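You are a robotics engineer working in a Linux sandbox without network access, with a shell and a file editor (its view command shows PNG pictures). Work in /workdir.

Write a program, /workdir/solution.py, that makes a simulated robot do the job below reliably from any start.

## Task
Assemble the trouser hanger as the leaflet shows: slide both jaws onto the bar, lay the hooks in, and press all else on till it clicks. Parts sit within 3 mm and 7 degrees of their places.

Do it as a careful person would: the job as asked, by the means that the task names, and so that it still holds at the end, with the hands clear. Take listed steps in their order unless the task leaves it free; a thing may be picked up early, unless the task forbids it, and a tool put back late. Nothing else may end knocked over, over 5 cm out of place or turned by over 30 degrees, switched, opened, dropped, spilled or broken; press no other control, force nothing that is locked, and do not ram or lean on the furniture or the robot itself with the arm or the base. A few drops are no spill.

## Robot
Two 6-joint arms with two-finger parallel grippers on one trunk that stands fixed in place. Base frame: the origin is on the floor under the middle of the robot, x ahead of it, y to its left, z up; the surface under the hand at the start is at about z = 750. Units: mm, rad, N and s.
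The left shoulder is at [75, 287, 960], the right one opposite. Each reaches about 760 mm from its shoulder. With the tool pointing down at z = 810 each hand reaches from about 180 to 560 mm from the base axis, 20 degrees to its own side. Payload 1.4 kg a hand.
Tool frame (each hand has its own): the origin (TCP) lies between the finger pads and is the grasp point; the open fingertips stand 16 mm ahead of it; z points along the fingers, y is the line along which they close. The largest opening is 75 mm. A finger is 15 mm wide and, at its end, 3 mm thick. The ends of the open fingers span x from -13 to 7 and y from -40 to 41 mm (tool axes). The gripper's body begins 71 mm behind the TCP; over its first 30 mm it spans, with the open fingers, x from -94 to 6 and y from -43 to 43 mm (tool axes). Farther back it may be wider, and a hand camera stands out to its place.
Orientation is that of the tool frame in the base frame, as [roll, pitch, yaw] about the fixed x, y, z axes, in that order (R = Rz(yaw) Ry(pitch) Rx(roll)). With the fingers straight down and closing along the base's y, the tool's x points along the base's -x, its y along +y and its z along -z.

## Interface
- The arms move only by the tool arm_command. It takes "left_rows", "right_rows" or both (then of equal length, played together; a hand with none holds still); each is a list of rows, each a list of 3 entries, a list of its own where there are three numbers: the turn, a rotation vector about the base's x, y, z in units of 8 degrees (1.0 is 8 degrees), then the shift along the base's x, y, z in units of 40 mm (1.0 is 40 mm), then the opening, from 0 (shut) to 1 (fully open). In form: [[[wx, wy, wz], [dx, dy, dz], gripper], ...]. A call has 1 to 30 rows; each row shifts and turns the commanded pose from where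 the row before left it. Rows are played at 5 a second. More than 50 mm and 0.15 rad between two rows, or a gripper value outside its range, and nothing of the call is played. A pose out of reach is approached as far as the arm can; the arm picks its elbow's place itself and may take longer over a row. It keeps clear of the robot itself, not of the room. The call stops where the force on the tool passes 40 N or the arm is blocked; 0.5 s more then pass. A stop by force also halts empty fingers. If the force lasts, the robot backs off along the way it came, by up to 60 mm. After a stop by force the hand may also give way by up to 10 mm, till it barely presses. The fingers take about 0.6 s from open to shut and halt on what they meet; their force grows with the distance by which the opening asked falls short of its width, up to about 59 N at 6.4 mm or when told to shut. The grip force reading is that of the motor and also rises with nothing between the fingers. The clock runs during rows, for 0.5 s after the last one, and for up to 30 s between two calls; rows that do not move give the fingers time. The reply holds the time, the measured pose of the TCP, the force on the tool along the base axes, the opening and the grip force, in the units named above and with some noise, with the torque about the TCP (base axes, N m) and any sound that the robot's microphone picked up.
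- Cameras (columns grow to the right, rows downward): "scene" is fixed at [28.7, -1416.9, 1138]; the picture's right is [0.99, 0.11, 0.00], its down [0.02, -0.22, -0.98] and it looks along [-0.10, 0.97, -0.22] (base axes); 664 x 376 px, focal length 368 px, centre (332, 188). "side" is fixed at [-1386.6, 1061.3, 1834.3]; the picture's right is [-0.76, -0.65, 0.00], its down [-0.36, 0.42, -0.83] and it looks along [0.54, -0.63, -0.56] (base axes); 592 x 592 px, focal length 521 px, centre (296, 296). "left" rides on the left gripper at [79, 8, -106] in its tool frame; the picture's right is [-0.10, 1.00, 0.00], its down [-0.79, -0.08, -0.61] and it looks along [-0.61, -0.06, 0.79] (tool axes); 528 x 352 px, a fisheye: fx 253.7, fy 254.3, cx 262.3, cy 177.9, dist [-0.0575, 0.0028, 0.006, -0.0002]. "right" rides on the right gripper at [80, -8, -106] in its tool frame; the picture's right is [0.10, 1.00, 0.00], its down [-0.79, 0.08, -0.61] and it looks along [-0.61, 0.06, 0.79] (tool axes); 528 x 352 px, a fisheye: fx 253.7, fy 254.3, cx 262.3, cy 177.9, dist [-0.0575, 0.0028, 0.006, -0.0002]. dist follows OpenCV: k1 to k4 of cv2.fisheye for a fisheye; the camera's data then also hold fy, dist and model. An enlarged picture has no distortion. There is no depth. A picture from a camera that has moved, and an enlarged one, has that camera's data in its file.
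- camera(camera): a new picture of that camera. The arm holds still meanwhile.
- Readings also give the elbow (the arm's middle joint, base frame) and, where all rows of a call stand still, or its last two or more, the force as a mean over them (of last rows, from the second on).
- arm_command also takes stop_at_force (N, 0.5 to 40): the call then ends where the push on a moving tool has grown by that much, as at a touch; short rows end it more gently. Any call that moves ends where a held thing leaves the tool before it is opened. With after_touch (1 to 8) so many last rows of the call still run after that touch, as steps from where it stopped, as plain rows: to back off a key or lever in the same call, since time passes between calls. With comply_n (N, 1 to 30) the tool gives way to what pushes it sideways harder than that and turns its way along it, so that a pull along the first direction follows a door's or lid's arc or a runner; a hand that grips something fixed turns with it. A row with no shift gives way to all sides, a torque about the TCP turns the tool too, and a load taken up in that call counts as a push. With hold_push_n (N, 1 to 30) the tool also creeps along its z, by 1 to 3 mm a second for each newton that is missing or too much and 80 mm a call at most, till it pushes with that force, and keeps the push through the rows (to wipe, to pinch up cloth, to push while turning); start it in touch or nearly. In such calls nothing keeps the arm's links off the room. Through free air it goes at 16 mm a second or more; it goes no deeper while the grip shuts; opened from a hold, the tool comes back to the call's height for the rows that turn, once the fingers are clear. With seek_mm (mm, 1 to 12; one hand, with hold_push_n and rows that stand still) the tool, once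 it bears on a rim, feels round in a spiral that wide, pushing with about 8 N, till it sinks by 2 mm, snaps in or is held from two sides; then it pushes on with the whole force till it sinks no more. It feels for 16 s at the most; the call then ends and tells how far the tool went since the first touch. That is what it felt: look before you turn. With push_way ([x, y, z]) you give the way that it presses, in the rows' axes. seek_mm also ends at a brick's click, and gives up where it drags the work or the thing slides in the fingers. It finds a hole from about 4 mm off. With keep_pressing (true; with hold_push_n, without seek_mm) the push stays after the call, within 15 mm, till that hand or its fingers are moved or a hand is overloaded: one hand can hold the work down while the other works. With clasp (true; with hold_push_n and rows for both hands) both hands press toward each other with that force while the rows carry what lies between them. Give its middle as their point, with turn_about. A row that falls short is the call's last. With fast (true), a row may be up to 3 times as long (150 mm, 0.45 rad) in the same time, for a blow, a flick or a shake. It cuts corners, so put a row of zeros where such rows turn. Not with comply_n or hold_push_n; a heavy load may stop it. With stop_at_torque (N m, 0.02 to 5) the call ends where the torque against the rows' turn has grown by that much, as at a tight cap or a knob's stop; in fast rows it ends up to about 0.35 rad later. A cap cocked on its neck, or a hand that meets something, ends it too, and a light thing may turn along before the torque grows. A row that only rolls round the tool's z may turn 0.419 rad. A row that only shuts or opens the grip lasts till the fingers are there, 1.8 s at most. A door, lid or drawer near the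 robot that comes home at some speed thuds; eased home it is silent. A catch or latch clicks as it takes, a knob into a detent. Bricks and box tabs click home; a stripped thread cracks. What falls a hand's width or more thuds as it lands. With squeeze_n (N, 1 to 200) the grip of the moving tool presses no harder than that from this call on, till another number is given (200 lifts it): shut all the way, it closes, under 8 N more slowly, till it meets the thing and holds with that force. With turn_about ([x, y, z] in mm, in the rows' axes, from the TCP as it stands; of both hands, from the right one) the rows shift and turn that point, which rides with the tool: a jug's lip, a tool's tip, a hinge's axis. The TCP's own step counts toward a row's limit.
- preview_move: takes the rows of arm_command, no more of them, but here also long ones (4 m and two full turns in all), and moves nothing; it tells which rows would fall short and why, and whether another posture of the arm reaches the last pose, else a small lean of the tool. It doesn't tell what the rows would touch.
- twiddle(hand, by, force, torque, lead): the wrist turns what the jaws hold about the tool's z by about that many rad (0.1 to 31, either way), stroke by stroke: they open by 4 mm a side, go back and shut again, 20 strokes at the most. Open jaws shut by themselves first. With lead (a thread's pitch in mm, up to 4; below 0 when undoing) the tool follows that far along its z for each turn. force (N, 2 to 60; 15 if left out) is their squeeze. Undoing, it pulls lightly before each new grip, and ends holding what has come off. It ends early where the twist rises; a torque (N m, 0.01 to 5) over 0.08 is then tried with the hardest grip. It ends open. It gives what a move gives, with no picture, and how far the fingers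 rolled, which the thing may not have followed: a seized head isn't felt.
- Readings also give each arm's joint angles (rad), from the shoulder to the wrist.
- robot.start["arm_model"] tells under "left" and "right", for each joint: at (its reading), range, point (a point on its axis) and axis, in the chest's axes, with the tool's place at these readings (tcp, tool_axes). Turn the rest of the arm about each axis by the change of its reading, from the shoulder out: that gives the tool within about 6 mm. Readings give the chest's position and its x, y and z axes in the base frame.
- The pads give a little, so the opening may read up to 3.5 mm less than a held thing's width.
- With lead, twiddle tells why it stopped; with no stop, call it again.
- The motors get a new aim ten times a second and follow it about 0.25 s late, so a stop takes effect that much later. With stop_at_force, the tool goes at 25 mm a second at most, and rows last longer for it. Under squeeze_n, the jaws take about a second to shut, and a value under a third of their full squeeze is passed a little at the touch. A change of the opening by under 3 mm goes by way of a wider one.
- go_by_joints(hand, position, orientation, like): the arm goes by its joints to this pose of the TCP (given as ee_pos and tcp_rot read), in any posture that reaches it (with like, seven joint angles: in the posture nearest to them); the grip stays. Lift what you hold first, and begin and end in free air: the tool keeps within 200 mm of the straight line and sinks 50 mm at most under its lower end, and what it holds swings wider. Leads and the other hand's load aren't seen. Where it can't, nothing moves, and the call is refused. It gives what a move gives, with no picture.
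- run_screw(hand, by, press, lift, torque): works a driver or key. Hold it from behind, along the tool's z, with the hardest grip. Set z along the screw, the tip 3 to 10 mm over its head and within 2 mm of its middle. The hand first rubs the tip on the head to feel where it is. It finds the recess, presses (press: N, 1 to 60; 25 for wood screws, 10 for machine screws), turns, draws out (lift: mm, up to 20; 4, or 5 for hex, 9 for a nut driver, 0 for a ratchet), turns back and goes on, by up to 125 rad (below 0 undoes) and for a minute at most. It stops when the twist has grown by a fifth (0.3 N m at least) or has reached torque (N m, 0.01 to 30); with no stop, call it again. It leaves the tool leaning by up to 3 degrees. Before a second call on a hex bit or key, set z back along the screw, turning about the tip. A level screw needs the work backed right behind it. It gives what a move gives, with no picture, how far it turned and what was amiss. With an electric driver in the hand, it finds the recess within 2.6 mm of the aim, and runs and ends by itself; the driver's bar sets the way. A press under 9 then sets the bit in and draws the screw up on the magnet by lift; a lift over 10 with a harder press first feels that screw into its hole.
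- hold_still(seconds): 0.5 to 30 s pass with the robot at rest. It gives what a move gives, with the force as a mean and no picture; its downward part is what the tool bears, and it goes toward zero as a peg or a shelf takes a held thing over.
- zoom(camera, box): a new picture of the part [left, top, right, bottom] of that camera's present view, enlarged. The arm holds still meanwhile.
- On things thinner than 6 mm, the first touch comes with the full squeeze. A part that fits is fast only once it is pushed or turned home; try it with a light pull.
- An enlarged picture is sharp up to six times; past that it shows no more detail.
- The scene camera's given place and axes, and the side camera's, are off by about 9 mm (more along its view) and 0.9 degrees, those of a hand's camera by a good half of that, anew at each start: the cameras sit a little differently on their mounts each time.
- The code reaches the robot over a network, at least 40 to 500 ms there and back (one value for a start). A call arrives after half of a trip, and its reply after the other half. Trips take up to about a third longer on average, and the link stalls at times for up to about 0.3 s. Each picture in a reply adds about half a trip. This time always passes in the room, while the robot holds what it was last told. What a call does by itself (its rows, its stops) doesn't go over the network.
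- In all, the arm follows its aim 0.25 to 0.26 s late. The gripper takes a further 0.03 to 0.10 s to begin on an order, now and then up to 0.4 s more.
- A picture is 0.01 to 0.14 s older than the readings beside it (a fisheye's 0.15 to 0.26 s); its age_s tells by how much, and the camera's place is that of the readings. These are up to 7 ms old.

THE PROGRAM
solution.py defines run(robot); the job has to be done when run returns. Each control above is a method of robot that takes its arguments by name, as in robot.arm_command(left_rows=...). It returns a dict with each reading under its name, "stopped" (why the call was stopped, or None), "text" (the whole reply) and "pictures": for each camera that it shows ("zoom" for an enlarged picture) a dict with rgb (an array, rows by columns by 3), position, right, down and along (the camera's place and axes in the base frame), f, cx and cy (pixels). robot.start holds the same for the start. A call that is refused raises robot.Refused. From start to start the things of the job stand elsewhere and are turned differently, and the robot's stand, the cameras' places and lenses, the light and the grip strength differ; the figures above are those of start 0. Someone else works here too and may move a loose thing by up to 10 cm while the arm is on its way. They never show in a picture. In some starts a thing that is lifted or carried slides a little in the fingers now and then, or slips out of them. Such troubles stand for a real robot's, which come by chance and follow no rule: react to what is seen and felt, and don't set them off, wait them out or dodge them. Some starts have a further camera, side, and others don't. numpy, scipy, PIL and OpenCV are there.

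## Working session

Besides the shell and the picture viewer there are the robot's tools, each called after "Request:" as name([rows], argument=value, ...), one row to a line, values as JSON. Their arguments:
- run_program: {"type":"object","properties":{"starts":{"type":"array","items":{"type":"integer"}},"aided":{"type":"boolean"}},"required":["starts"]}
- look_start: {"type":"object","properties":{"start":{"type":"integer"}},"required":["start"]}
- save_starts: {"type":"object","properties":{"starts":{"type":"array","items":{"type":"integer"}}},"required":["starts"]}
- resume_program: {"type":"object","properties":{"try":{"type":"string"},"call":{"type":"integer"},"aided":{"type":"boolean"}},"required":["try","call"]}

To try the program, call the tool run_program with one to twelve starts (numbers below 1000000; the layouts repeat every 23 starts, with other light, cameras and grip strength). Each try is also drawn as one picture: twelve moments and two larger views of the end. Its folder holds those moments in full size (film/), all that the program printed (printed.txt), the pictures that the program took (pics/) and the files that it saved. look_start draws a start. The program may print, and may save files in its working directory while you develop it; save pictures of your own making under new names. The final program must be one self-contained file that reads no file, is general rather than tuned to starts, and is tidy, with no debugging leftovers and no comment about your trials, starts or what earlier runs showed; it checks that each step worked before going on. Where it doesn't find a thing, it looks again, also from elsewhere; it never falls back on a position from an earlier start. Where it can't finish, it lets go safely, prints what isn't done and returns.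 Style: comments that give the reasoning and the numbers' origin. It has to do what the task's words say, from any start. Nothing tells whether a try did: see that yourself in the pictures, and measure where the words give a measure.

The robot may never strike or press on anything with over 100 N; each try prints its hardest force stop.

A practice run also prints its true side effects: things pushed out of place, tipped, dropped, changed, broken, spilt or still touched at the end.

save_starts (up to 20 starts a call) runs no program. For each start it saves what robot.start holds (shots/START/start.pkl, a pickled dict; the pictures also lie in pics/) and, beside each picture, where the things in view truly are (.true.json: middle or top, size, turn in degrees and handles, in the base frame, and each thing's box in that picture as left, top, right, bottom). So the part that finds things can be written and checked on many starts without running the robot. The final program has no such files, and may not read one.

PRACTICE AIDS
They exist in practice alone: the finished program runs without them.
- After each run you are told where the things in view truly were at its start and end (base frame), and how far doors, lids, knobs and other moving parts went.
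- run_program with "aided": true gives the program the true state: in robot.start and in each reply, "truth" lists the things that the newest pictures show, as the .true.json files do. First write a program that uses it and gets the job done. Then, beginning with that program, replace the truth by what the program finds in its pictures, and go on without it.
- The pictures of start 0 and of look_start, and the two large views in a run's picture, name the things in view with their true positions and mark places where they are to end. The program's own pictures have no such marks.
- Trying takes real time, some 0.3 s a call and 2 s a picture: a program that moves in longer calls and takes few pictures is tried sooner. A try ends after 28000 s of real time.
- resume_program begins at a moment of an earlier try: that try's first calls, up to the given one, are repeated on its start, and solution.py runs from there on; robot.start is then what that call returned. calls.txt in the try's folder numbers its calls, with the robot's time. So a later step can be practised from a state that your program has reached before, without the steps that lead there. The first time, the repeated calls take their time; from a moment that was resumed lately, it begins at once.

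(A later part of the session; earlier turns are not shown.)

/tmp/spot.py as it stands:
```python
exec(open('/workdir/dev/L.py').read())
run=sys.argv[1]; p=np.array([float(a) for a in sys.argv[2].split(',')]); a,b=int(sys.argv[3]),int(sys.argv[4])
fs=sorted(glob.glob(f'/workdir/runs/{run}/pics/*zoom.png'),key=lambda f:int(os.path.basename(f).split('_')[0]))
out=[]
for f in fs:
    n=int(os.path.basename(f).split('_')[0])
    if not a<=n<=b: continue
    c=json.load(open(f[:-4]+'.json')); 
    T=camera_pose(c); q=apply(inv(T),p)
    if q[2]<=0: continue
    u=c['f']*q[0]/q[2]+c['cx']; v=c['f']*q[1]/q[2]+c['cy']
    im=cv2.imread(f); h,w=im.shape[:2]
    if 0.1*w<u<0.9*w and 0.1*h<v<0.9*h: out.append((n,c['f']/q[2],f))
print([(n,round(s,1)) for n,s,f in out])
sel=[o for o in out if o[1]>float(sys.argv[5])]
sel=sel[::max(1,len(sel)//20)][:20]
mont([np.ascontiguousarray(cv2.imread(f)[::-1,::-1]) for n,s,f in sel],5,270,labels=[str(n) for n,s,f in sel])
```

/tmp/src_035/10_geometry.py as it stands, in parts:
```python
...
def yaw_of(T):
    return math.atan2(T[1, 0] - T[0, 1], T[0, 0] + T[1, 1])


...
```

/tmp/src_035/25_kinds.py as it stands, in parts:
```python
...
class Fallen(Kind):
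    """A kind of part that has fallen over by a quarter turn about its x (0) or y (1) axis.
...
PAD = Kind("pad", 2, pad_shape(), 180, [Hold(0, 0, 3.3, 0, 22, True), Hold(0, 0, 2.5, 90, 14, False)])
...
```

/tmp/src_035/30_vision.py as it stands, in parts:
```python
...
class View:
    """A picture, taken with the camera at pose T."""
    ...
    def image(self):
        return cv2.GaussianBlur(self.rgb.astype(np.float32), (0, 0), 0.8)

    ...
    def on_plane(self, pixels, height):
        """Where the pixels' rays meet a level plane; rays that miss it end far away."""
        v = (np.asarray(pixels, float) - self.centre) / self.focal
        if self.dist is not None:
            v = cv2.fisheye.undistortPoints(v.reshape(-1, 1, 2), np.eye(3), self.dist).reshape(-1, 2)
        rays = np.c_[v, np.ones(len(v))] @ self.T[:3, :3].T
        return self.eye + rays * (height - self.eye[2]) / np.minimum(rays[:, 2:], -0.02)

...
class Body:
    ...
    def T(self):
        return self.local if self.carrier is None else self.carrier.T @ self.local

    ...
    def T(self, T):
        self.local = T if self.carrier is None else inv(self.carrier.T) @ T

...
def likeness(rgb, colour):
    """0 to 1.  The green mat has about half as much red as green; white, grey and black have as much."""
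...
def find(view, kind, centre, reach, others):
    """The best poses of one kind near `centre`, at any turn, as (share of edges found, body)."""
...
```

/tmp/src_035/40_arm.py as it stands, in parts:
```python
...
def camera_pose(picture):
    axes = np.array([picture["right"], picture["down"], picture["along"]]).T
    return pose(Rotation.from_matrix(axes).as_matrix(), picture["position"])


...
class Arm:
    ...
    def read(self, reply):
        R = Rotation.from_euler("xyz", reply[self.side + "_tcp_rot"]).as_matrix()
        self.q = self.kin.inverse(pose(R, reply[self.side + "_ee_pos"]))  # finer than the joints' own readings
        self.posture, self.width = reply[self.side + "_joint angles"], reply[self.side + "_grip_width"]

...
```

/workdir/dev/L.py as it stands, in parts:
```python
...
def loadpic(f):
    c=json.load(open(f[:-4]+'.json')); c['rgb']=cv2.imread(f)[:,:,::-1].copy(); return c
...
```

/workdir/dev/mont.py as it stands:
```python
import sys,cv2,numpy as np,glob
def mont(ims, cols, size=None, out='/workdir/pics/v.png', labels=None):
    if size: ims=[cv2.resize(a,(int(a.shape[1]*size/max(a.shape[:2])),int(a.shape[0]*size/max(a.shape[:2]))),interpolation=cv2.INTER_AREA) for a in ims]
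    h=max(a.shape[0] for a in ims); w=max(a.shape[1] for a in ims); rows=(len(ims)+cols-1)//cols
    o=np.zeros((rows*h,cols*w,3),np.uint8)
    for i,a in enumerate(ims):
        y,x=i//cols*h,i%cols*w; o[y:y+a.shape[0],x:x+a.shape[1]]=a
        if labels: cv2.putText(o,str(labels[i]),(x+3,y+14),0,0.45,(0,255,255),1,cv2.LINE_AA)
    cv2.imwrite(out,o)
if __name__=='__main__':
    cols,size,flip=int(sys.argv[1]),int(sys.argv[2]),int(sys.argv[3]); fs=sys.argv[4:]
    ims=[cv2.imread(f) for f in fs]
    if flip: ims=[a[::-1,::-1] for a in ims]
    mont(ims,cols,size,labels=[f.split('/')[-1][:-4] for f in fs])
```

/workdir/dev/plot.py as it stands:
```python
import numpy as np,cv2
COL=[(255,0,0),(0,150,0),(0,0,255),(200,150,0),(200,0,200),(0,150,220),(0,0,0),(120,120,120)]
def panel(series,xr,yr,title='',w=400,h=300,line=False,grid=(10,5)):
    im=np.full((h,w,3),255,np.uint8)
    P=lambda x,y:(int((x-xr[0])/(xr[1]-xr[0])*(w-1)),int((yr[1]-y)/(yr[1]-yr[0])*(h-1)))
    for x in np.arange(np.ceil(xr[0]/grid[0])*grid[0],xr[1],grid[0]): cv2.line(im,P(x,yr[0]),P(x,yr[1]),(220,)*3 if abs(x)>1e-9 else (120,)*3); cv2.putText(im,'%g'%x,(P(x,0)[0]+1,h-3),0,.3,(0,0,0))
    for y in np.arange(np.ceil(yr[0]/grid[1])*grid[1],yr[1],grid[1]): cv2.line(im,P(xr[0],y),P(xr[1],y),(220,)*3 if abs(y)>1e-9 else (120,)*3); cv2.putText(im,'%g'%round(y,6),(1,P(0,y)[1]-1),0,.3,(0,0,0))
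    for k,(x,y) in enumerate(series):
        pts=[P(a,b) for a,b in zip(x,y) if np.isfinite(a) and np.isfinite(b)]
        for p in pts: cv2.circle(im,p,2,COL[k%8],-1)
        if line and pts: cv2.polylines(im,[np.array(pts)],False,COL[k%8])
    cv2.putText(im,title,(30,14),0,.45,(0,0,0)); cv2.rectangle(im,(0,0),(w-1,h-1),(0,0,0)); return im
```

View /workdir/pics/v.png

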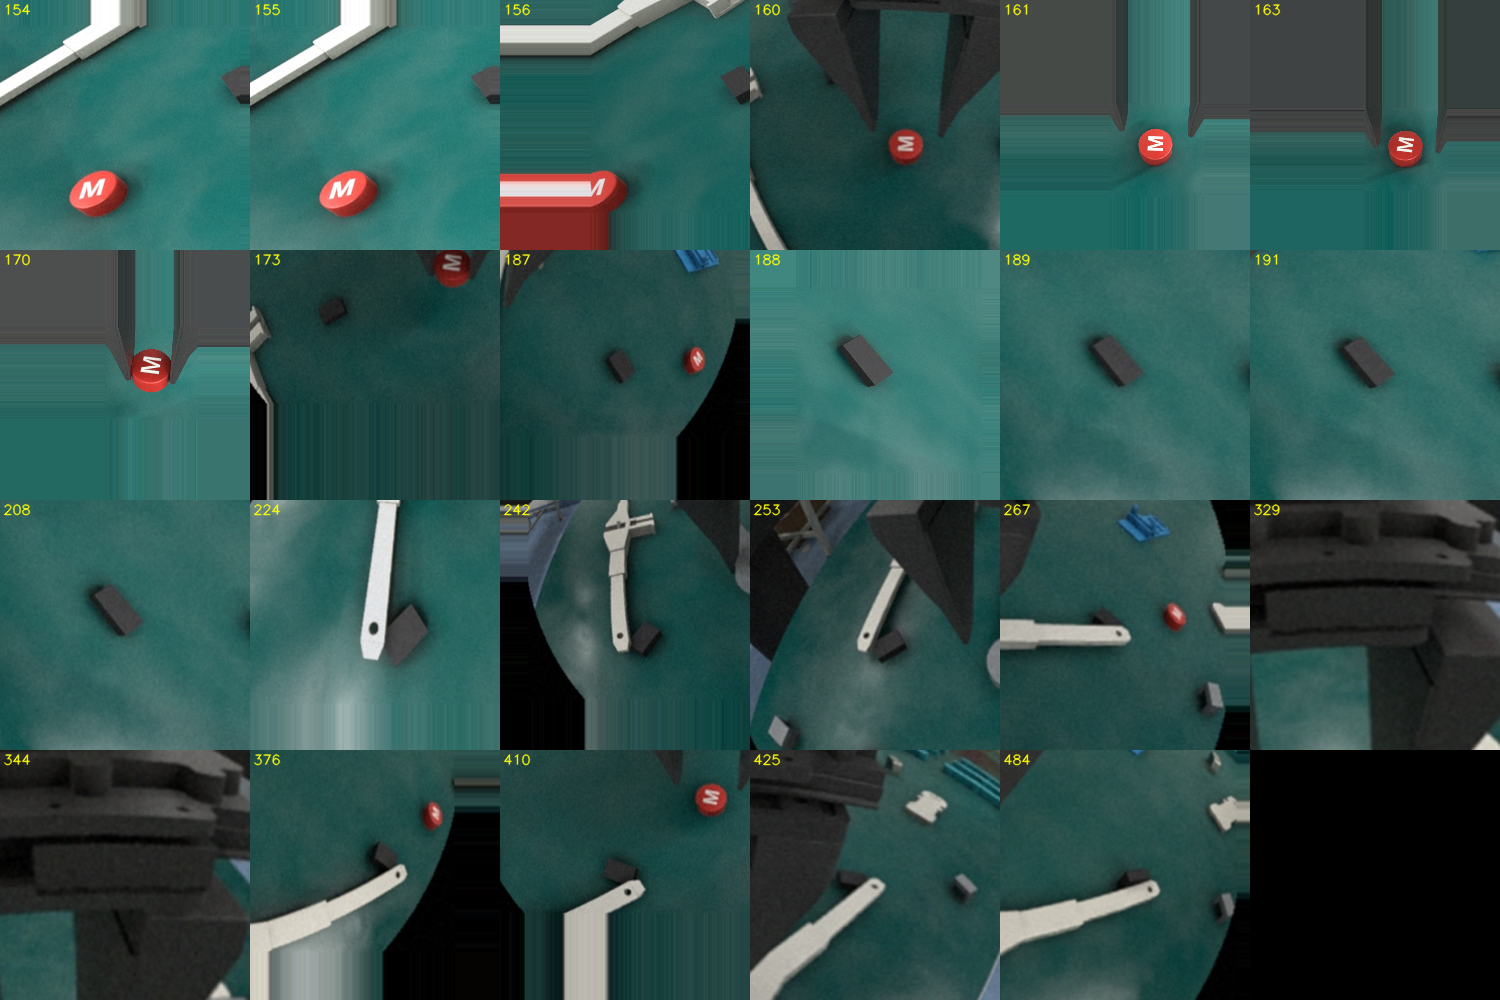

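```bash
cd /workdir; cat src/60_plan.py; grep -n "def pad_shape" -A6 src/20_shapes.py; grep -n "^class Shape" -A50 src/20_shapes.py
```

```text
# --------------------------------------------------------------------------------------
# Planning: which hand takes a part how, and where it is put down if it has to be gripped anew
# --------------------------------------------------------------------------------------

LEANS = (-20, -10, 0, 10, 20, 28, 35, 40)  # degrees; leaning adds reach
FAR_LEANS = (35, 40, 44, 47, 50)  # beyond 50 the hand's camera would touch the bench
# Turning a fallen part up takes the hand from one of these leans to the other; the part's weight does the last
# 7 degrees.  Any further back, the fingers' slanting edges would lie on the bench.
TURNING_LEANS = (-38, 45)
SEATING_LEANS = (-10, 0, 10, 20)  # steep enough to press with, and to look down on the joint
SPARE_OPENING = 13.0  # how much wider than the part the fingers open
SITE_TOLERANCE = 18.0  # a frame so near to the site that was chosen for it is left where it is
FINGER_ROOM = 20.0  # the gap between two things that lets an open finger in with ease


class Grip:
    """A way to hold a kind of part.  `tool` is the tool's pose in the part's axes."""

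    def __init__(self, arm, hold, side, lean, far):
        self.arm, self.hold, self.lean, self.far = arm, hold, lean, far
        self.failures = 0
        heading, slope = np.radians(hold.closing + side), math.sin(np.radians(lean))
        # Leaning raises one corner of the 12 mm fingertip and moves the middle of what still overlaps the part.
        ahead = np.array([math.cos(heading), math.sin(heading), 0]) * (0 if far else 8 * slope - 1)
        self.tool = hand_pose(np.array([hold.x, hold.y, hold.z + 5 * abs(slope)]) + ahead, heading, np.radians(lean))

    def effort(self, poses):
        """How awkward it is on a part at each of the poses."""
        return (self.arm.strain(poses @ self.tool, 0.3 if self.far else 0.58) + ((self.lean + 3) / 20) ** 2
                + (self.hold.askew / 20) ** 2 + (0 if self.hold.seats else 0.7) + 0.6 * self.failures ** 2)


class Option(collections.namedtuple("Option", "effort grip T blockers")):
    """A grip on a part that has pose T, and the other parts that would have to be moved first."""

    @property
    def cost(self):
        return self.effort + 8 * len(self.blockers)


def askew(hold, degrees):
    """A hold with the fingers turned against the faces; they overlap the part by up to 20 mm."""
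    turn = np.radians(abs(degrees))
    width = min((hold.width + 20 * math.sin(turn)) / math.cos(turn), 75 - SPARE_OPENING)
    return hold._replace(closing=hold.closing + degrees, width=round(width), askew=abs(degrees))


@functools.lru_cache(maxsize=None)
def grips_of(arm, kind, far):
    """At the end of its reach the hand can hardly turn, so there it has to take a part askew."""
    holds = [askew(hold, degrees) for hold in kind.holds for degrees in range(-45, 46, 9)] if far else kind.holds
    sides = (90, -90) if kind.period == 360 else (90,)
    grips = [Grip(arm, *choice, far) for choice in itertools.product(holds, sides, FAR_LEANS if far else LEANS)]
    grips += turning_grips(arm, kind) if isinstance(kind, Fallen) and not far else []
    return [grip for grip in grips if apply(grip.tool, arm.camera_box.corners)[:, 2].min() > 7]


def turned_up(kind):
    return pose(rot(-np.radians(np.ptp(TURNING_LEANS)) * kind.axis)) @ shift(*-kind.shape.middle)


@functools.lru_cache(maxsize=None)
def turning_grips(arm, kind):
    """Those after whose turn the fingers still point downwards."""
    grips = [Grip(arm, *choice, False) for choice in itertools.product(kind.holds, (90, -90), TURNING_LEANS)]
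    return [grip for grip in grips if (turned_up(kind) @ grip.tool)[2, 2] < 0]


def equal_poses(kind, T):
    return T @ turns_about_z(kind.period)


@functools.lru_cache(maxsize=None)
def turns_about_z(step):
    return np.array([pose(rot(np.radians(turn) * UP)) for turn in range(0, 360, step)])


def efforts(grips, poses):
    return np.stack([grip.effort(poses) for grip in grips], axis=-1)


@functools.lru_cache(maxsize=None)
def hand_points(arm, width):
    """Points all over the underside of a hand whose fingers move between `width` and wider."""
    fingers = [Shape("black", finger_pieces(w, FINGER[:3]), spacing=4).points for w in (width, width + SPARE_OPENING)]
    return np.vstack(fingers + [Shape("black", [PALM], spacing=10).points, arm.camera_box.points])


def movable(part):
    return part is not None and part.seat is None and part.kind is not FRAME


class Relief:
    """How high things stand on the bench, cell by cell, and which part it is."""

    MARGIN = 2.5  # around every part, for the errors of a move

    def __init__(self, bench, without=()):
        self.bench = bench
        self.parts = [part for part in bench.parts if part not in without]
        for part in bench.parts:  # what a part covers or shades is mat too
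            bench.paint(bench.mat, apply(part.T, part.shape.corners), 1, 4 + part.shape.high[2] / 2)
        self.mat = mat = cv2.morphologyEx(bench.mat, cv2.MORPH_CLOSE, np.ones((5, 5), np.uint8))
        # What is not mat and lies behind mat is some other thing.  Its height is unknown, so it is taken to
        # rise from its rim as steeply as a propped-up leaflet does.
        other = ((mat == 0) & (np.cumsum(mat, axis=0) > 5)).astype(np.uint8)
        self.height = other * (10 + 1.7 * bench.CELL * cv2.distanceTransform(other, cv2.DIST_L2, 3))
        self.owner = np.full(mat.shape, -1, np.int32)
        pieces = [(apply(part.T, piece), k) for k, part in enumerate(self.parts) for piece in part.shape.pieces]
        for points, k in sorted(pieces, key=lambda piece: piece[0][:, 2].max()):
            bench.paint(self.height, points, float(points[:, 2].max() - TABLE), self.MARGIN)
            bench.paint(self.owner, points, k, self.MARGIN)

    def room(self):
        free = ((self.mat > 0) & (self.height == 0)).astype(np.uint8)
        return self.bench.CELL * cv2.distanceTransform(free, cv2.DIST_L2, 3)

    def room_around(self, points):
        return self.room[self.bench.cells(points)].min()

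    def free_spots(self, reserved):
        spots = np.array([(x, y, TABLE) for x in range(250, 600, 25) for y in range(-400, 426, 25)])
        return spots[(self.room[self.bench.cells(spots)] > 28) & ~reserved[self.bench.cells(spots)]]

    def blockers(self, points):
        """The parts that the points would touch; None among them stands for something else."""
        cells = self.bench.cells(points)
        height = self.height[cells]
        return {self.parts[k] if k >= 0 else None
                for k in set(self.owner[cells][(height > 0) & (points[:, 2] - TABLE < height + 2.9)])}

    def option(self, effort, grip, T):
        """None if the hand would touch something that may not be moved."""
        points = apply(T @ grip.tool, hand_points(grip.arm, grip.hold.width))
        blockers = self.blockers(points) if points[:, 2].min() > TABLE - 1.5 else {None}
        return Option(effort, grip, T, blockers) if all(map(movable, blockers)) else None

    def options(self, kind, T, seating=False, far=False):
        """The ways to grip a part that has pose T, the cheapest first."""
        poses = equal_poses(kind, T)
        grips = [grip for arm in self.bench.arms for grip in grips_of(arm, kind, far)
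                 if not seating or (grip.hold.seats and grip.lean in SEATING_LEANS)]
        table = efforts(grips, poses)
        options = [self.option(table[i, k], grips[k], poses[i])
                   for k in range(len(grips)) for i in np.argsort(table[:, k])[:12] if table[i, k] < np.inf]
        return sorted(filter(None, options), key=lambda option: option.cost)


def direct_way(takes, leaves):
    """The cheapest two options that share a grip, or None."""
    pairs = [(take, leave) for take in takes for leave in leaves if take.grip is leave.grip]
    return min(pairs, key=lambda pair: pair[0].cost + 2 * pair[1].cost, default=None)


def stopover(relief, part, takes, leaves, reserved):
    """The first move of the cheapest way from one of the options `takes` to one of `leaves`, with the part
    put down on free mat and gripped anew once or twice: the options for taking it up and putting it down."""
    kind, step = part.kind, 15 if part.kind.period < 30 else 30
    spots = relief.free_spots(reserved)
    poses = np.array([shift(*spot) for spot in spots])[:, None] @ turns_about_z(step) @ shift(*-part.shape.middle[:2])
    poses = poses.reshape(len(spots), 360 // kind.period, -1, 4, 4).swapaxes(1, 2).reshape(-1, 360 // kind.period, 4, 4)
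    outline = part.shape.points[::len(part.shape.points) // 80]
    free_room = np.where(reserved, 0, relief.room)
    room = np.array([free_room[relief.bench.cells(apply(T, outline))].min() for T in poses[:, 0]])
    poses, room = poses[room > 16], room[room > 16]
    if not (takes and leaves and len(poses)):
        return None
    detour = sum(np.linalg.norm(poses[:, 0, :3, 3] - T[:3, 3], axis=1) for T in (part.T, leaves[0].T))
    stay = 2 + detour / 300 + 30 / np.minimum(room, 40)
    grips = [grip for arm in relief.bench.arms for grip in grips_of(arm, kind, False)
             if abs(grip.lean) <= 20 or any(option.grip is grip for option in takes + leaves)]
    table = efforts(grips, poses)
    effort, turn = table.min(axis=1), table.argmin(axis=1)
    first, last = ([min((o.cost for o in options if o.grip is grip), default=np.inf) for grip in grips]
                   for options in (takes, leaves))
    for _ in range(300):  # collisions are few, so only the best way is tested for them, till one has none
        finish = effort + 2 * np.array(last)
        after_one = stay + finish.min(axis=1)
        onward = effort + (effort + after_one[:, None]).min(axis=0)
        total = first + effort + np.minimum(after_one, stay + onward.min(axis=1))[:, None]
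        spot, k = np.unravel_index(np.argmin(total), total.shape)
        if total[spot, k] == np.inf:
            break
        regrip = np.argmin(np.minimum(finish[spot], onward[spot]))
        put, again = (relief.option(effort[spot, g], grips[g], poses[spot, turn[spot, g]]) for g in (k, regrip))
        if put and again and not put.blockers | again.blockers:
            return next(take for take in takes if take.grip is grips[k]), put
        stay[spot] = np.inf
    return None


def landing(relief, part, grip, reserved):
    """The option for putting a fallen part down, turned up by that grip, or None."""
    rest = turned_up(part.kind)
    lowest = min(apply(rest, part.shape.corners)[:, 2].min(), apply(rest @ grip.tool, TIP)[2] - 4.5)
    poses = np.vstack([shift(*spot - lowest * UP) @ turns_about_z(30) @ rest for spot in relief.free_spots(reserved)])
    costs = (grip.effort(poses) + np.linalg.norm(poses[:, :3, 3] - part.centre, axis=1) / 300
             + 40 / relief.room[relief.bench.cells(poses[:, :3, 3])])
    options = (relief.option(costs[k], grip, poses[k]) for k in np.argsort(costs) if costs[k] < np.inf)
    return next((option for option in options if option and not option.blockers), None)


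def way_in(relief, part):
    """How to draw a far part 60 mm nearer over the mat: the options at both ends, or None."""
    ways = []
    for take in relief.options(part.kind, part.T, far=True)[:8]:
        inward = unit((take.grip.arm.kin.shoulder - part.centre) * [1, 1, 0])
        for turn in (0, 0.4, -0.4, 0.8, -0.8):
            poses = [shift(*rot(turn * UP) @ inward * way) @ take.T for way in (0, 20, 40, 60)]
            legs = [relief.option(0, take.grip, T) for T in poses]
            swept = in_the_way(relief.parts, [np.vstack([apply(T, part.shape.corners) for T in poses])], 9)
            effort = take.grip.effort(poses[-1]) + abs(turn)
            if all(legs) and all(map(movable, swept)) and effort < np.inf:
                ways.append((take, Option(effort, take.grip, poses[-1], set(swept).union(*(o.blockers for o in legs)))))
    return min(ways, key=lambda way: way[0].cost + way[1].cost, default=None)


def spot_near(relief, part, option):
    """The free spot nearest to an option's at which its grip can put the part down, or None."""
    for x, y in sorted(itertools.product(range(-180, 181, 15), repeat=2), key=np.linalg.norm):
        T = shift(x, y) @ option.T
        if relief.room_around(apply(T, part.shape.points)) > 4 and option.grip.effort(T) < np.inf:
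            spot = relief.option(0, option.grip, T)
            if spot and not spot.blockers:
                return spot
    return None


def apart(shape, A, B):
    """How far a point of the shape moves, at most, from pose A to pose B."""
    return np.linalg.norm(apply(A, shape.corners) - apply(B, shape.corners), axis=1).max()


def footprints(seat):
    """Outlines, in the frame's axes, of the room that a seat takes, with a jaw's way onto the bar."""
    return np.vstack([apply(T, seat.kind.shape.corners) for T in seat.stations])


def site_cost(relief, T, seats, limit=np.inf):
    """How awkward the seats are for the arms if the frame has pose T; infinite if that is no place for it."""
    outline = np.vstack([FRAME.shape.corners] + [footprints(seat) for seat in seats])
    cost = 0.0 if relief.room_around(apply(T, outline)) > 12 else np.inf
    for seat in seats:
        for station in seat.stations:
            if cost < limit:
                options = relief.options(seat.kind, T @ station, seating=True)
                cost += 2 * options[0].cost if options else np.inf
    return cost


def hanger_outlines(bench, frame, T):
    """The outlines of the frame and all that is on it, if the frame has pose T."""
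    return [outline for part in (frame, *bench.riders(frame))
            for outline in outlines(part.shape, T @ inv(frame.T) @ part.T)]


def choose_site(bench, frame, seats, keep_off):
    """Where to assemble: the frame's present pose unless another one is so much better as to be worth a move.
    The parts `keep_off` cannot be gripped while the hanger lies near them."""
    relief = Relief(bench, without=bench.parts)
    takes = relief.options(FRAME, frame.T)

    def crowding(T):
        hanger = hanger_outlines(bench, frame, T)
        return (1.5 * len(in_the_way(filter(movable, bench.parts), hanger, FINGER_ROOM))
                + 50 * len(in_the_way(keep_off, hanger, 13)))

    best = (site_cost(relief, frame.T, seats) + crowding(frame.T), frame.T)
    for x, y, yaw in itertools.product(range(350, 471, 30), (0, -35, 35, -70, 70), (-90, 90, -100, 100, -80, 80)):
        T = flat(x, y, np.radians(yaw))
        promising = apart(frame.shape, frame.T, T) > SITE_TOLERANCE and site_cost(relief, T, seats, best[0]) < best[0]
        way = promising and direct_way(takes, relief.options(FRAME, T))
        if way:
            # The frame lands some way off, and the work shifts it, so the site has to be good all round.
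            cost = 2 + (way[0].cost + way[1].cost) / 4 + crowding(T)
            if cost + site_cost(relief, T, seats) < best[0]:
                cost += np.mean([site_cost(relief, shift(*off) @ T, seats) for off in circle(0, 0, 12, 0, 4)])
                best = min(best, (cost, T), key=lambda pair: pair[0])
    if best[0] == np.inf:
        raise Setback("no place to assemble the hanger")
    return best[1]
171:def pad_shape():
172-    return Shape("black", [box(-11, 11, -7, 7, 1.2, 7.7) + rect(-10, 10, -6, 6, 0)], fillet=0.1)
173-
174-
175-def button_shape():
176-    return Shape("red", [circle(0, 0, 11, 0, 48) + circle(0, 0, 11, 9.75, 48)], fillet=0.4)
177-
40:class Shape:
41-    """A solid with points strewn along its edges.  `holes` are rims drawn on upper faces."""
42-
43-    def __init__(self, colour, pieces, holes=(), fillet=0.0, spacing=1.0):
44-        self.colour, self.fillet = colour, fillet
45-        self.pieces = [np.array(p, float) for p in pieces]
46-        self.corners = np.vstack(self.pieces)
47-        self.low, self.high = self.corners.min(axis=0), self.corners.max(axis=0)
48-        self.middle = (self.low + self.high) / 2
49-        self.radius = np.linalg.norm(self.corners - self.middle, axis=1).max()
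50-        planes, edges = [], []
51-        for piece in self.pieces:
52-            hull = ConvexHull(piece)
53-            planes.append(np.unique(hull.equations.round(5), axis=0))
54-            for i, neighbours in enumerate(hull.neighbors):
55-                for j in neighbours[neighbours > i]:
56-                    n1, n2 = hull.equations[i, :3], hull.equations[j, :3]
57-                    if n1 @ n2 < 0.9995:
58-                        edges.append((*piece[np.intersect1d(hull.simplices[i], hull.simplices[j])], n1, n2, False))
59-        for hole in map(np.array, holes):
60-            edges += [(a, b, UP, unit(hole.mean(axis=0) - (a + b) / 2), True)
61-                      for a, b in zip(hole, np.roll(hole, 1, axis=0))]
62-        self.planes = np.vstack(planes).astype(np.float32)
63-        self.first_plane = np.cumsum([0] + [len(p) for p in planes[:-1]])
64-        samples = []
65-        for a, b, n1, n2, is_hole in edges:
66-            count = max(1, round(np.linalg.norm(b - a) / spacing))
67-            samples += [(*(a + (b - a) * (k + 0.5) / count), *(b - a), *n1, *n2, is_hole) for k in range(count)]
68-        points, along, n1, n2, is_hole = np.split(np.array(samples), [3, 6, 9, 12], axis=1)
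69-        # Where a face runs on into a neighbouring piece there is no edge to be seen.
70-        cosine = np.sum(n1 * n2, axis=1, keepdims=True)
71-        real = np.ones(len(points), bool)
72-        for face, other in ((n1, n2), (n2, n1)):
73-            real &= self.distance(points + 0.2 * unit(other - cosine * face) - 0.1 * face) > 0
74-        real |= is_hole[:, 0] > 0
75-        self.points, self.along, self.n1, self.n2, self.cosine = (
76-            a[real] for a in (points, unit(along), n1, n2, cosine))
77-
78-    def distance(self, points):
79-        """A lower bound of each point's distance from the solid; negative inside."""
80-        height = points.astype(np.float32) @ self.planes[:, :3].T + self.planes[:, 3]
81-        return np.maximum.reduceat(height, self.first_plane, axis=1).min(axis=1)
82-
83-    def hides(self, points, eye, grow):
84-        """Whether the solid, grown by `grow`, cuts the line from each point to the eye."""
85-        height = points.astype(np.float32) @ self.planes[:, :3].T + (self.planes[:, 3] - np.float32(grow))
86-        rate = (eye - points).astype(np.float32) @ self.planes[:, :3].T
87-        rate[np.abs(rate) < 1e-9] = 1e-9
88-        cut = -height / rate
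89-        enter = np.maximum.reduceat(np.where(rate < 0, cut, 0), self.first_plane, axis=1)
90-        leave = np.minimum.reduceat(np.where(rate > 0, cut, 1), self.first_plane, axis=1)
```

```bash
cd /workdir; grep -n "^def blobs" -A140 src/30_vision.py; cat src/55_leaflet.py; cat src/00_head.py; cat dev/ed.py dev/build.py
```

```text
237:def blobs(view, known):
238-    """Patches of a wide picture that are neither mat nor a known body: (colour, bench points) for each."""
239-    rows, columns = np.indices(view.size[::-1])
240-    pixels = np.stack([columns, rows], axis=-1) + 0.5
241-    free = view.inside(pixels) & ~view.silhouette(known, 3)
242-    for colour in ("white", "blue", "red"):  # "white" also takes grey, black and steel
243-        count, labels, stats, _ = cv2.connectedComponentsWithStats(
244-            (free & (likeness(view.image, colour) > 0.5)).astype(np.uint8))
245-        for label in range(1, count):
246-            if 20 < stats[label, cv2.CC_STAT_AREA] < 25000:
247-                mask = (labels == label).astype(np.uint8)
248-                rim = max(cv2.findContours(mask, cv2.RETR_EXTERNAL, cv2.CHAIN_APPROX_NONE)[0], key=len)[:, 0]
249-                yield colour, view.on_plane(rim + 0.5, TABLE + 8)
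250-
251-
252-def enclosing_ball(patch):
253-    (x, y), radius = cv2.minEnclosingCircle(patch[:, :2].astype(np.float32))
254-    return np.array([x, y, patch[0, 2]]), radius
255-
256-
257-def share_in_sight(view, body, others):
258-    """How much of the body is in the picture and not behind one of the others."""
259-    points = apply(body.T, body.shape.points[::len(body.shape.points) // 60])
260-    seen = view.inside(view.project(points))
261-    for other in others:
262-        if other is not body:
263-            seen &= ~other.shape.hides(apply(inv(other.T), points), apply(inv(other.T), view.eye), -0.5)
264-    return seen.mean()
265-
266-
267-def has_its_shade(view, body, others):
268-    """Against the mat's green, black is about 0.6 times as bright, grey 1.6, steel 1.9 and white 2.3."""
269-    low, high = dict(black=(0, 1.05), grey=(1.05, 9), steel=(0.9, 9), white=(1.3, 9)).get(body.shape.colour, (0, 9))
270-    green = view.image[::2, ::2, 1]
271-    own = green[(view.silhouette([body], 0) & ~view.silhouette(others, 2))[::2, ::2]]
272-    mat = green[likeness(view.image[::2, ::2], "mat") > 0.9]
273-    return len(own) > 0 and len(mat) > 0 and low < np.percentile(own, 75) / np.median(mat) < high
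274-
275-
276-def find(view, kind, centre, reach, others):
277-    """The best poses of one kind near `centre`, at any turn, as (share of edges found, body)."""
278-    shape = kind.shape
279-    start = Body(shape, flat(*centre[:2], 0) @ shift(*-shape.middle[:2]))
280-    coarse = 6 / shape.radius ** 0.6  # so coarse that a turn of 5 degrees moves no edge by much over a pixel
281-    results = search(view, start, others, reach, range(0, kind.period, 10), per_mm=coarse)
282-    scores = np.array([score for score, _ in results])
283-    peaks = (scores >= np.roll(scores, 1)) & (scores >= np.roll(scores, -1)) & (scores > max(0.8 * scores.max(), 0.33))
284-    found = []
285-    for i in [i for i in np.argsort(-scores) if peaks[i]][:3]:
286-        body = Body(shape, results[i][1])
287-        turns = (-5, -2.5, 0, 2.5, 5)
288-        body.T = best_of(search(view, body, others, 2 + shape.radius / 25, turns, per_mm=1.5 * coarse))[1]
289-        reaches = [r for r in (9, 7, 5, 4, 3) if r < shape.radius / 10] + [3, 2, 1.5, 1, 0.6, 0.5]
290-        share = fit(view, body, others, [30, 30, 25, 3, 3, 10], reaches=reaches).share
291-        if (share > 0.55 and abs(body.T[2, 3] - TABLE) < 35 and share_in_sight(view, body, others) > 0.55
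292-                and has_its_shade(view, body, others)):
293-            found.append((share, body))
294-    return found
295-
296-
297-def find_propped(view, bodies, others, reach, degrees):
298-    """The best pose, near one of the bodies, of a part that may lean on something: (share of edges found, body)."""
299-    guesses = []
300-    for body, tilt in itertools.product(bodies, [(0, 0, 0)] + circle(0, 0, 0.33, 0, 6)):
301-        start = Body(body.shape, motion(body.centre, (0, 0, 0, *tilt)) @ body.T)
302-        guesses += [(score, Body(body.shape, T)) for score, T in search(view, start, others, reach, degrees)]
303-    return best_of([(fit(view, body, others, [8, 8, 8, 12, 12, 8], reaches=(3, 2, 2, 1.5, 1, 0.6, 0.4)).share, body)
304-                    for _, body in sorted(guesses, key=lambda guess: -guess[0])[:8]])
305-
306-
307-def recognise(view, colour, patch, kinds, others, leeway):
308-    """The part in a patch as (share of edges found, kind, pose), or None.  Its apparent size has to put it within
309-    `leeway` of the bench, since a smaller face seen from nearer can look just the same."""
310-    centre, radius = enclosing_ball(patch)
311-    found = []
312-    for kind in kinds:
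313-        size = kind.shape.radius
314-        if (kind.shape.colour if kind.shape.colour in ("blue", "red") else "white") == colour \
315-                and 0.55 * size < radius < 1.3 * size + 10:
316-            for share, body in find(view, kind, centre, 8 + size / 4, others):
317-                # A mere corner of something larger can find most of a small part's edges.
318-                fills_patch = (np.linalg.norm(view.project(patch) - view.project(body.centre), axis=1).max()
319-                               < np.linalg.norm(view.project(apply(body.T, kind.shape.corners))
320-                                                - view.project(body.centre), axis=1).max() * (1 + 5 / size))
321-                if share > (0.65 if fills_patch else 0.85) and abs(body.T[2, 3] - TABLE) < leeway:
322-                    found.append((share, kind, body.T))
323-    return best_of(found) if found else None
# --------------------------------------------------------------------------------------
# The hanger as the leaflet shows it
# --------------------------------------------------------------------------------------

class Seat:
    """A part's place, at `position` in the frame's axes, or in those of the jaw in the seat `on`.

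    `key` is the point of the part that has to meet its mate, and `entries` are the heights above the seat
    at which it meets a rim on its way down.  Under `down` it is past them all, and only the click is missing.
    """

    def __init__(self, kind, position, entries=(), down=3.5, key=(0, 0, 0), on=None, clicks=True):
        self.kind, self.local, self.on, self.clicks = kind, shift(*position), on, clicks
        self.entries, self.down, self.key = entries, down, np.array(key, float)
        self.in_frame = self.local if on is None else on.local @ self.local
        self.stations = [self.in_frame]  # the poses, in the frame's axes, to which a hand brings the part
        if kind is JAW:
            self.stations.insert(0, shift(math.copysign(JAW_START, position[0]), JAW_VEER))
        self.part = None
        self.has_clicked = self.doubtful = False

    def __str__(self):
        return self.kind.name + {-1: " on the left", 0: "", 1: " on the right"}[int(np.sign(self.in_frame[0, 3]))]


# The places along the bar are scaled from the leaflet's view from above by the bar's 332 mm.
JAW_PLACE, STOP_PLACE, BAR_END = 118.0, 155.0, 166.0
JAW_START = BAR_END + 18 + 3  # half a jaw and a small gap beyond the bar's end
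JAW_VEER = 0.9  # pushed beside its middle, a jaw veers by about this much in crossing that gap


def leaflet_steps():
    """Steps 2 to 7 of the leaflet.  Within one of these lists the order is free."""
    jaws = [Seat(JAW, (side * JAW_PLACE, 0, 0), clicks=False) for side in (-1, 1)]
    return [
        [Seat(SMALL_HOOK, (0, 0, 0), (16.5, 9.3), 2.8, clicks=False)],
        [Seat(LARGE_HOOK, (0, 0, 0), (9.3,), 2.8, key=(0, 22, 3), clicks=False)],
        [Seat(BUTTON, (0, 0, 11.9), (7.2,))],
        [Seat(COVER, (0, 28, 2.2), (9.6,))],
        jaws,
        [Seat(PAD, (0, -52, 3.15), (1.9,), on=jaw) for jaw in jaws]
        + [Seat(STOP, (side * STOP_PLACE, 0, 0), (8.5, 4.7), 1.6) for side in (-1, 1)],
        [Seat(LEVER, (0, 0, 11.3), (8.2,), key=(0, 0, 4), on=jaw) for jaw in jaws],
        [Seat(SPRING, (0, -24, 0), (18.9, 2.5), on=jaw) for jaw in jaws],
    ]
"""Assembles the trouser hanger with two soft arms and their hand cameras.

Units are mm, rad, N and s unless a name says otherwise.  A pose is a 4 x 4 matrix.
"""
import collections
import contextlib
import functools
import itertools
import math

import cv2
import numpy as np
from scipy.spatial import ConvexHull
from scipy.spatial.transform import Rotation

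TABLE = 750.0  # height of the bench; the arms are calibrated against this plane
UP = np.array([0.0, 0.0, 1.0])
def sub(f,a,b):
    f=f if '/' in f else [g for g in __import__('glob').glob(f'/workdir/src/{f}*.py')][0]
    s=open(f).read(); assert s.count(a)==1,(f,a[:80],s.count(a)); open(f,'w').write(s.replace(a,b))
import sys,glob
src='\n\n'.join(open(f).read() for f in sorted(glob.glob('/workdir/src/*.py')))
if len(sys.argv)==1:
    import re; src=re.sub(r'\n *note\(.*','',src)
cfg=dict(a.split('=') for a in sys.argv[1:] if '=' in a)
if cfg: src+=f'\nCFG={cfg!r}\n'
for extra in [a for a in sys.argv[1:] if '=' not in a]: src+='\n\n'+open(f'/workdir/dev/{extra}.py').read()
open('/workdir/solution.py','w').write(src); compile(src,'solution.py','exec'); print(len(src.splitlines()),'lines')
```

```bash
cd /workdir; OMP_NUM_THREADS=1 python3 /tmp/spot.py 036_start125 358,-79,757 594 1100 4.9 | cut -c1-600
```

```text
[(595, np.float64(7.3)), (596, np.float64(8.6)), (600, np.float64(5.0)), (602, np.float64(1.4)), (603, np.float64(5.2)), (604, np.float64(5.1)), (605, np.float64(4.8)), (606, np.float64(4.2)), (612, np.float64(5.3)), (613, np.float64(1.4)), (614, np.float64(5.2)), (615, np.float64(5.3)), (622, np.float64(4.9)), (623, np.float64(1.4)), (624, np.float64(5.2)), (626, np.float64(4.9)), (627, np.float64(4.7)), (632, np.float64(5.2)), (633, np.float64(1.4)), (634, np.float64(5.2)), (636, np.float64(5.4)), (646, np.float64(0.7)), (648, np.float64(0.5)), (655, np.float64(0.5)), (667, np.float64(0.8)),
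```

View /workdir/pics/v.png

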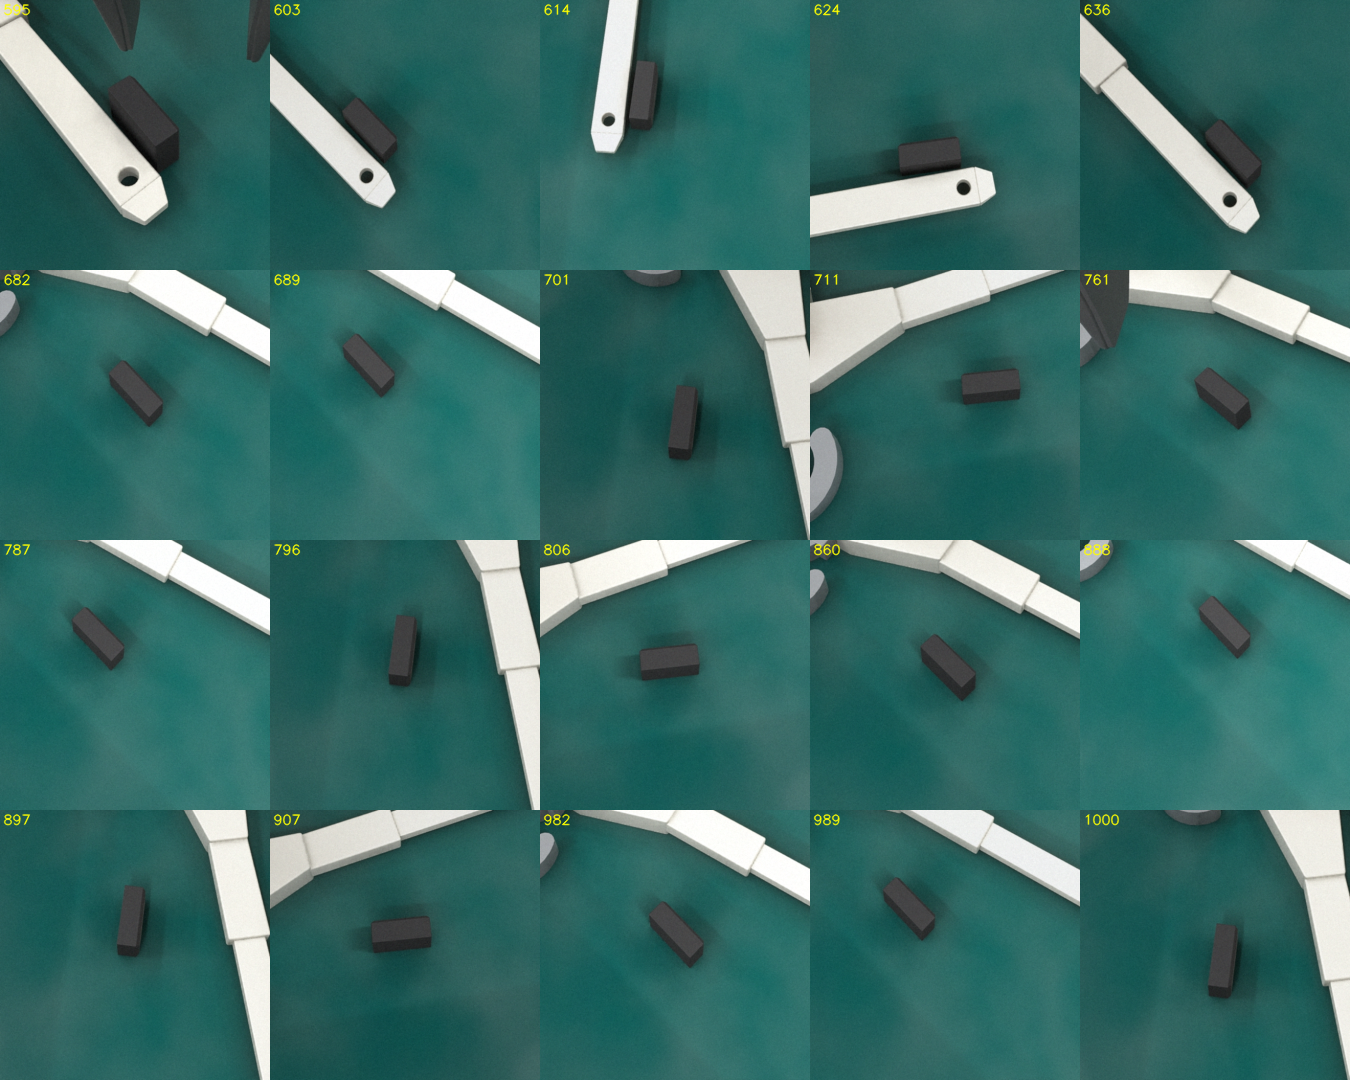

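```bash
cd /workdir; cat > /tmp/t1.py <<'E'
exec(open('/workdir/dev/L.py').read())
SIDE=Fallen(PAD,0,"on its side"); END=Fallen(PAD,1,"on end")
print(SIDE.shape.low,SIDE.shape.high,SIDE.holds,END.holds); print(SIDE.shape.corners)
def test(run,n,p,show=None):
    c=loadpic(glob.glob(f'/workdir/runs/{run}/pics/{n:03d}_zoom.png')[0]); v=View(c,camera_pose(c))
    dark=((likeness(v.image,'white')>.5)&(v.image[...,1]<90)).astype(np.uint8); k,lab,st,ce=cv2.connectedComponentsWithStats(dark)
    ks=[i for i in range(1,k) if st[i,4]>300]
    i=min(ks,key=lambda i:np.linalg.norm(v.on_plane([ce[i]],758)[0]-p)); centre=v.on_plane([ce[i]],758)[0]
    out=[]
    for kind in (PAD,SIDE,END):
        out.append(' '.join(f'{s:.2f}/{np.degrees(yaw_of(b.T)):.0f}/{b.T[2,3]-750:.0f}' for s,b in find(v,kind,centre,11,[])))
    print(n,' | '.join(out))
for n in (595,596,603,614,624,636,674,678,682,689,701,711,761,787,796,806,860,888,897,907): test('036_start125',n,np.array([358,-79,757]))
print('flat')
for n in (105,113,115,156): test('036_start125',n,np.array([429,-86,757]))
test('036_start125',188,np.array([358,-79,757]))
ims=[cv2.imread(f'/workdir/runs/036_start125/pics/{n}_zoom.png')[::-1,::-1].copy() for n in (596,674,678)]
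ims=[np.clip((i/255.)**0.6*255*1.2,0,255).astype(np.uint8) for i in ims]
mont(ims,3,500)
E
OMP_NUM_THREADS=1 python3 /tmp/t1.py
```

```text
[-11.    -3.85   0.  ] [11.    3.85 14.  ] [Hold(x=0, y=0, z=np.float64(3.0), closing=0, width=22, seats=False, askew=0)] [Hold(x=0, y=0, z=np.float64(7.0), closing=90, width=14, seats=False, askew=0)]
[[-11.     2.65   0.  ]
 [ 11.     2.65   0.  ]
 [ 11.     2.65  14.  ]
 [-11.     2.65  14.  ]
 [-11.    -3.85   0.  ]
 [ 11.    -3.85   0.  ]
 [ 11.    -3.85  14.  ]
 [-11.    -3.85  14.  ]
 [-10.     3.85   1.  ]
 [ 10.     3.85   1.  ]
 [ 10.     3.85  13.  ]
 [-10.     3.85  13.  ]]
595  | 0.91/-90/1 0.76/90/-1 | 
596  | 0.84/-90/3 0.74/89/-0 | 
603  | 0.91/-90/-0 0.87/89/-1 | 0.69/179/23 0.73/-1/20
614  | 0.86/-91/0 0.79/89/-2 | 0.89/179/8 0.69/-3/26
624  | 0.80/-91/1 0.72/89/-1 | 0.86/179/-2 0.73/-1/-11
636  | 0.93/-90/2 0.68/89/-1 | 0.83/180/-3 0.81/-0/24
674 0.71/87/-13 | 0.92/-91/-1 0.78/89/-1 | 
678  | 0.86/-90/2 0.70/89/3 | 
682  | 0.95/-90/-0 0.80/90/5 | 0.77/179/-2 0.65/-1/-10
689  | 0.98/-90/-0 0.81/90/4 | 0.73/179/-1 0.75/-0/-10
701  | 0.88/-91/1 0.84/89/-1 | 0.87/179/10 0.64/-4/-1
711  | 0.88/-91/9 0.78/89/1 | 0.75/179/-5 0.66/-1/-17
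761  | 0.93/-91/5 0.73/89/-1 | 0.56/-179/-1 0.57/0/-16
787  | 0.94/-90/-1 0.79/90/3 | 0.89/180/-3 0.68/-1/-11
796  | 0.89/-91/1 0.83/89/-1 | 0.93/179/9 0.62/-5/-2
806  | 0.85/-91/11 0.79/89/1 | 0.86/179/-5 0.69/-1/-17
860  | 0.87/-90/4 0.74/89/-3 | 0.57/180/-3 0.58/-0/-17
888  | 0.99/-90/1 0.78/90/2 | 0.81/179/-2 0.65/-1/-11
897  | 0.90/-91/1 0.84/89/-1 | 0.90/179/9 0.63/-5/-3
907  | 0.87/-91/12 0.76/89/1 | 0.79/179/-4 0.73/-1/-16
flat
105 0.83/91/11 |  | 
113 0.99/91/12 | 0.55/-89/6 0.55/91/2 | 
115 0.98/91/13 |  | 
156 0.73/92/3 |  | 0.67/-90/-6
188 0.94/45/-3 |  | 
```

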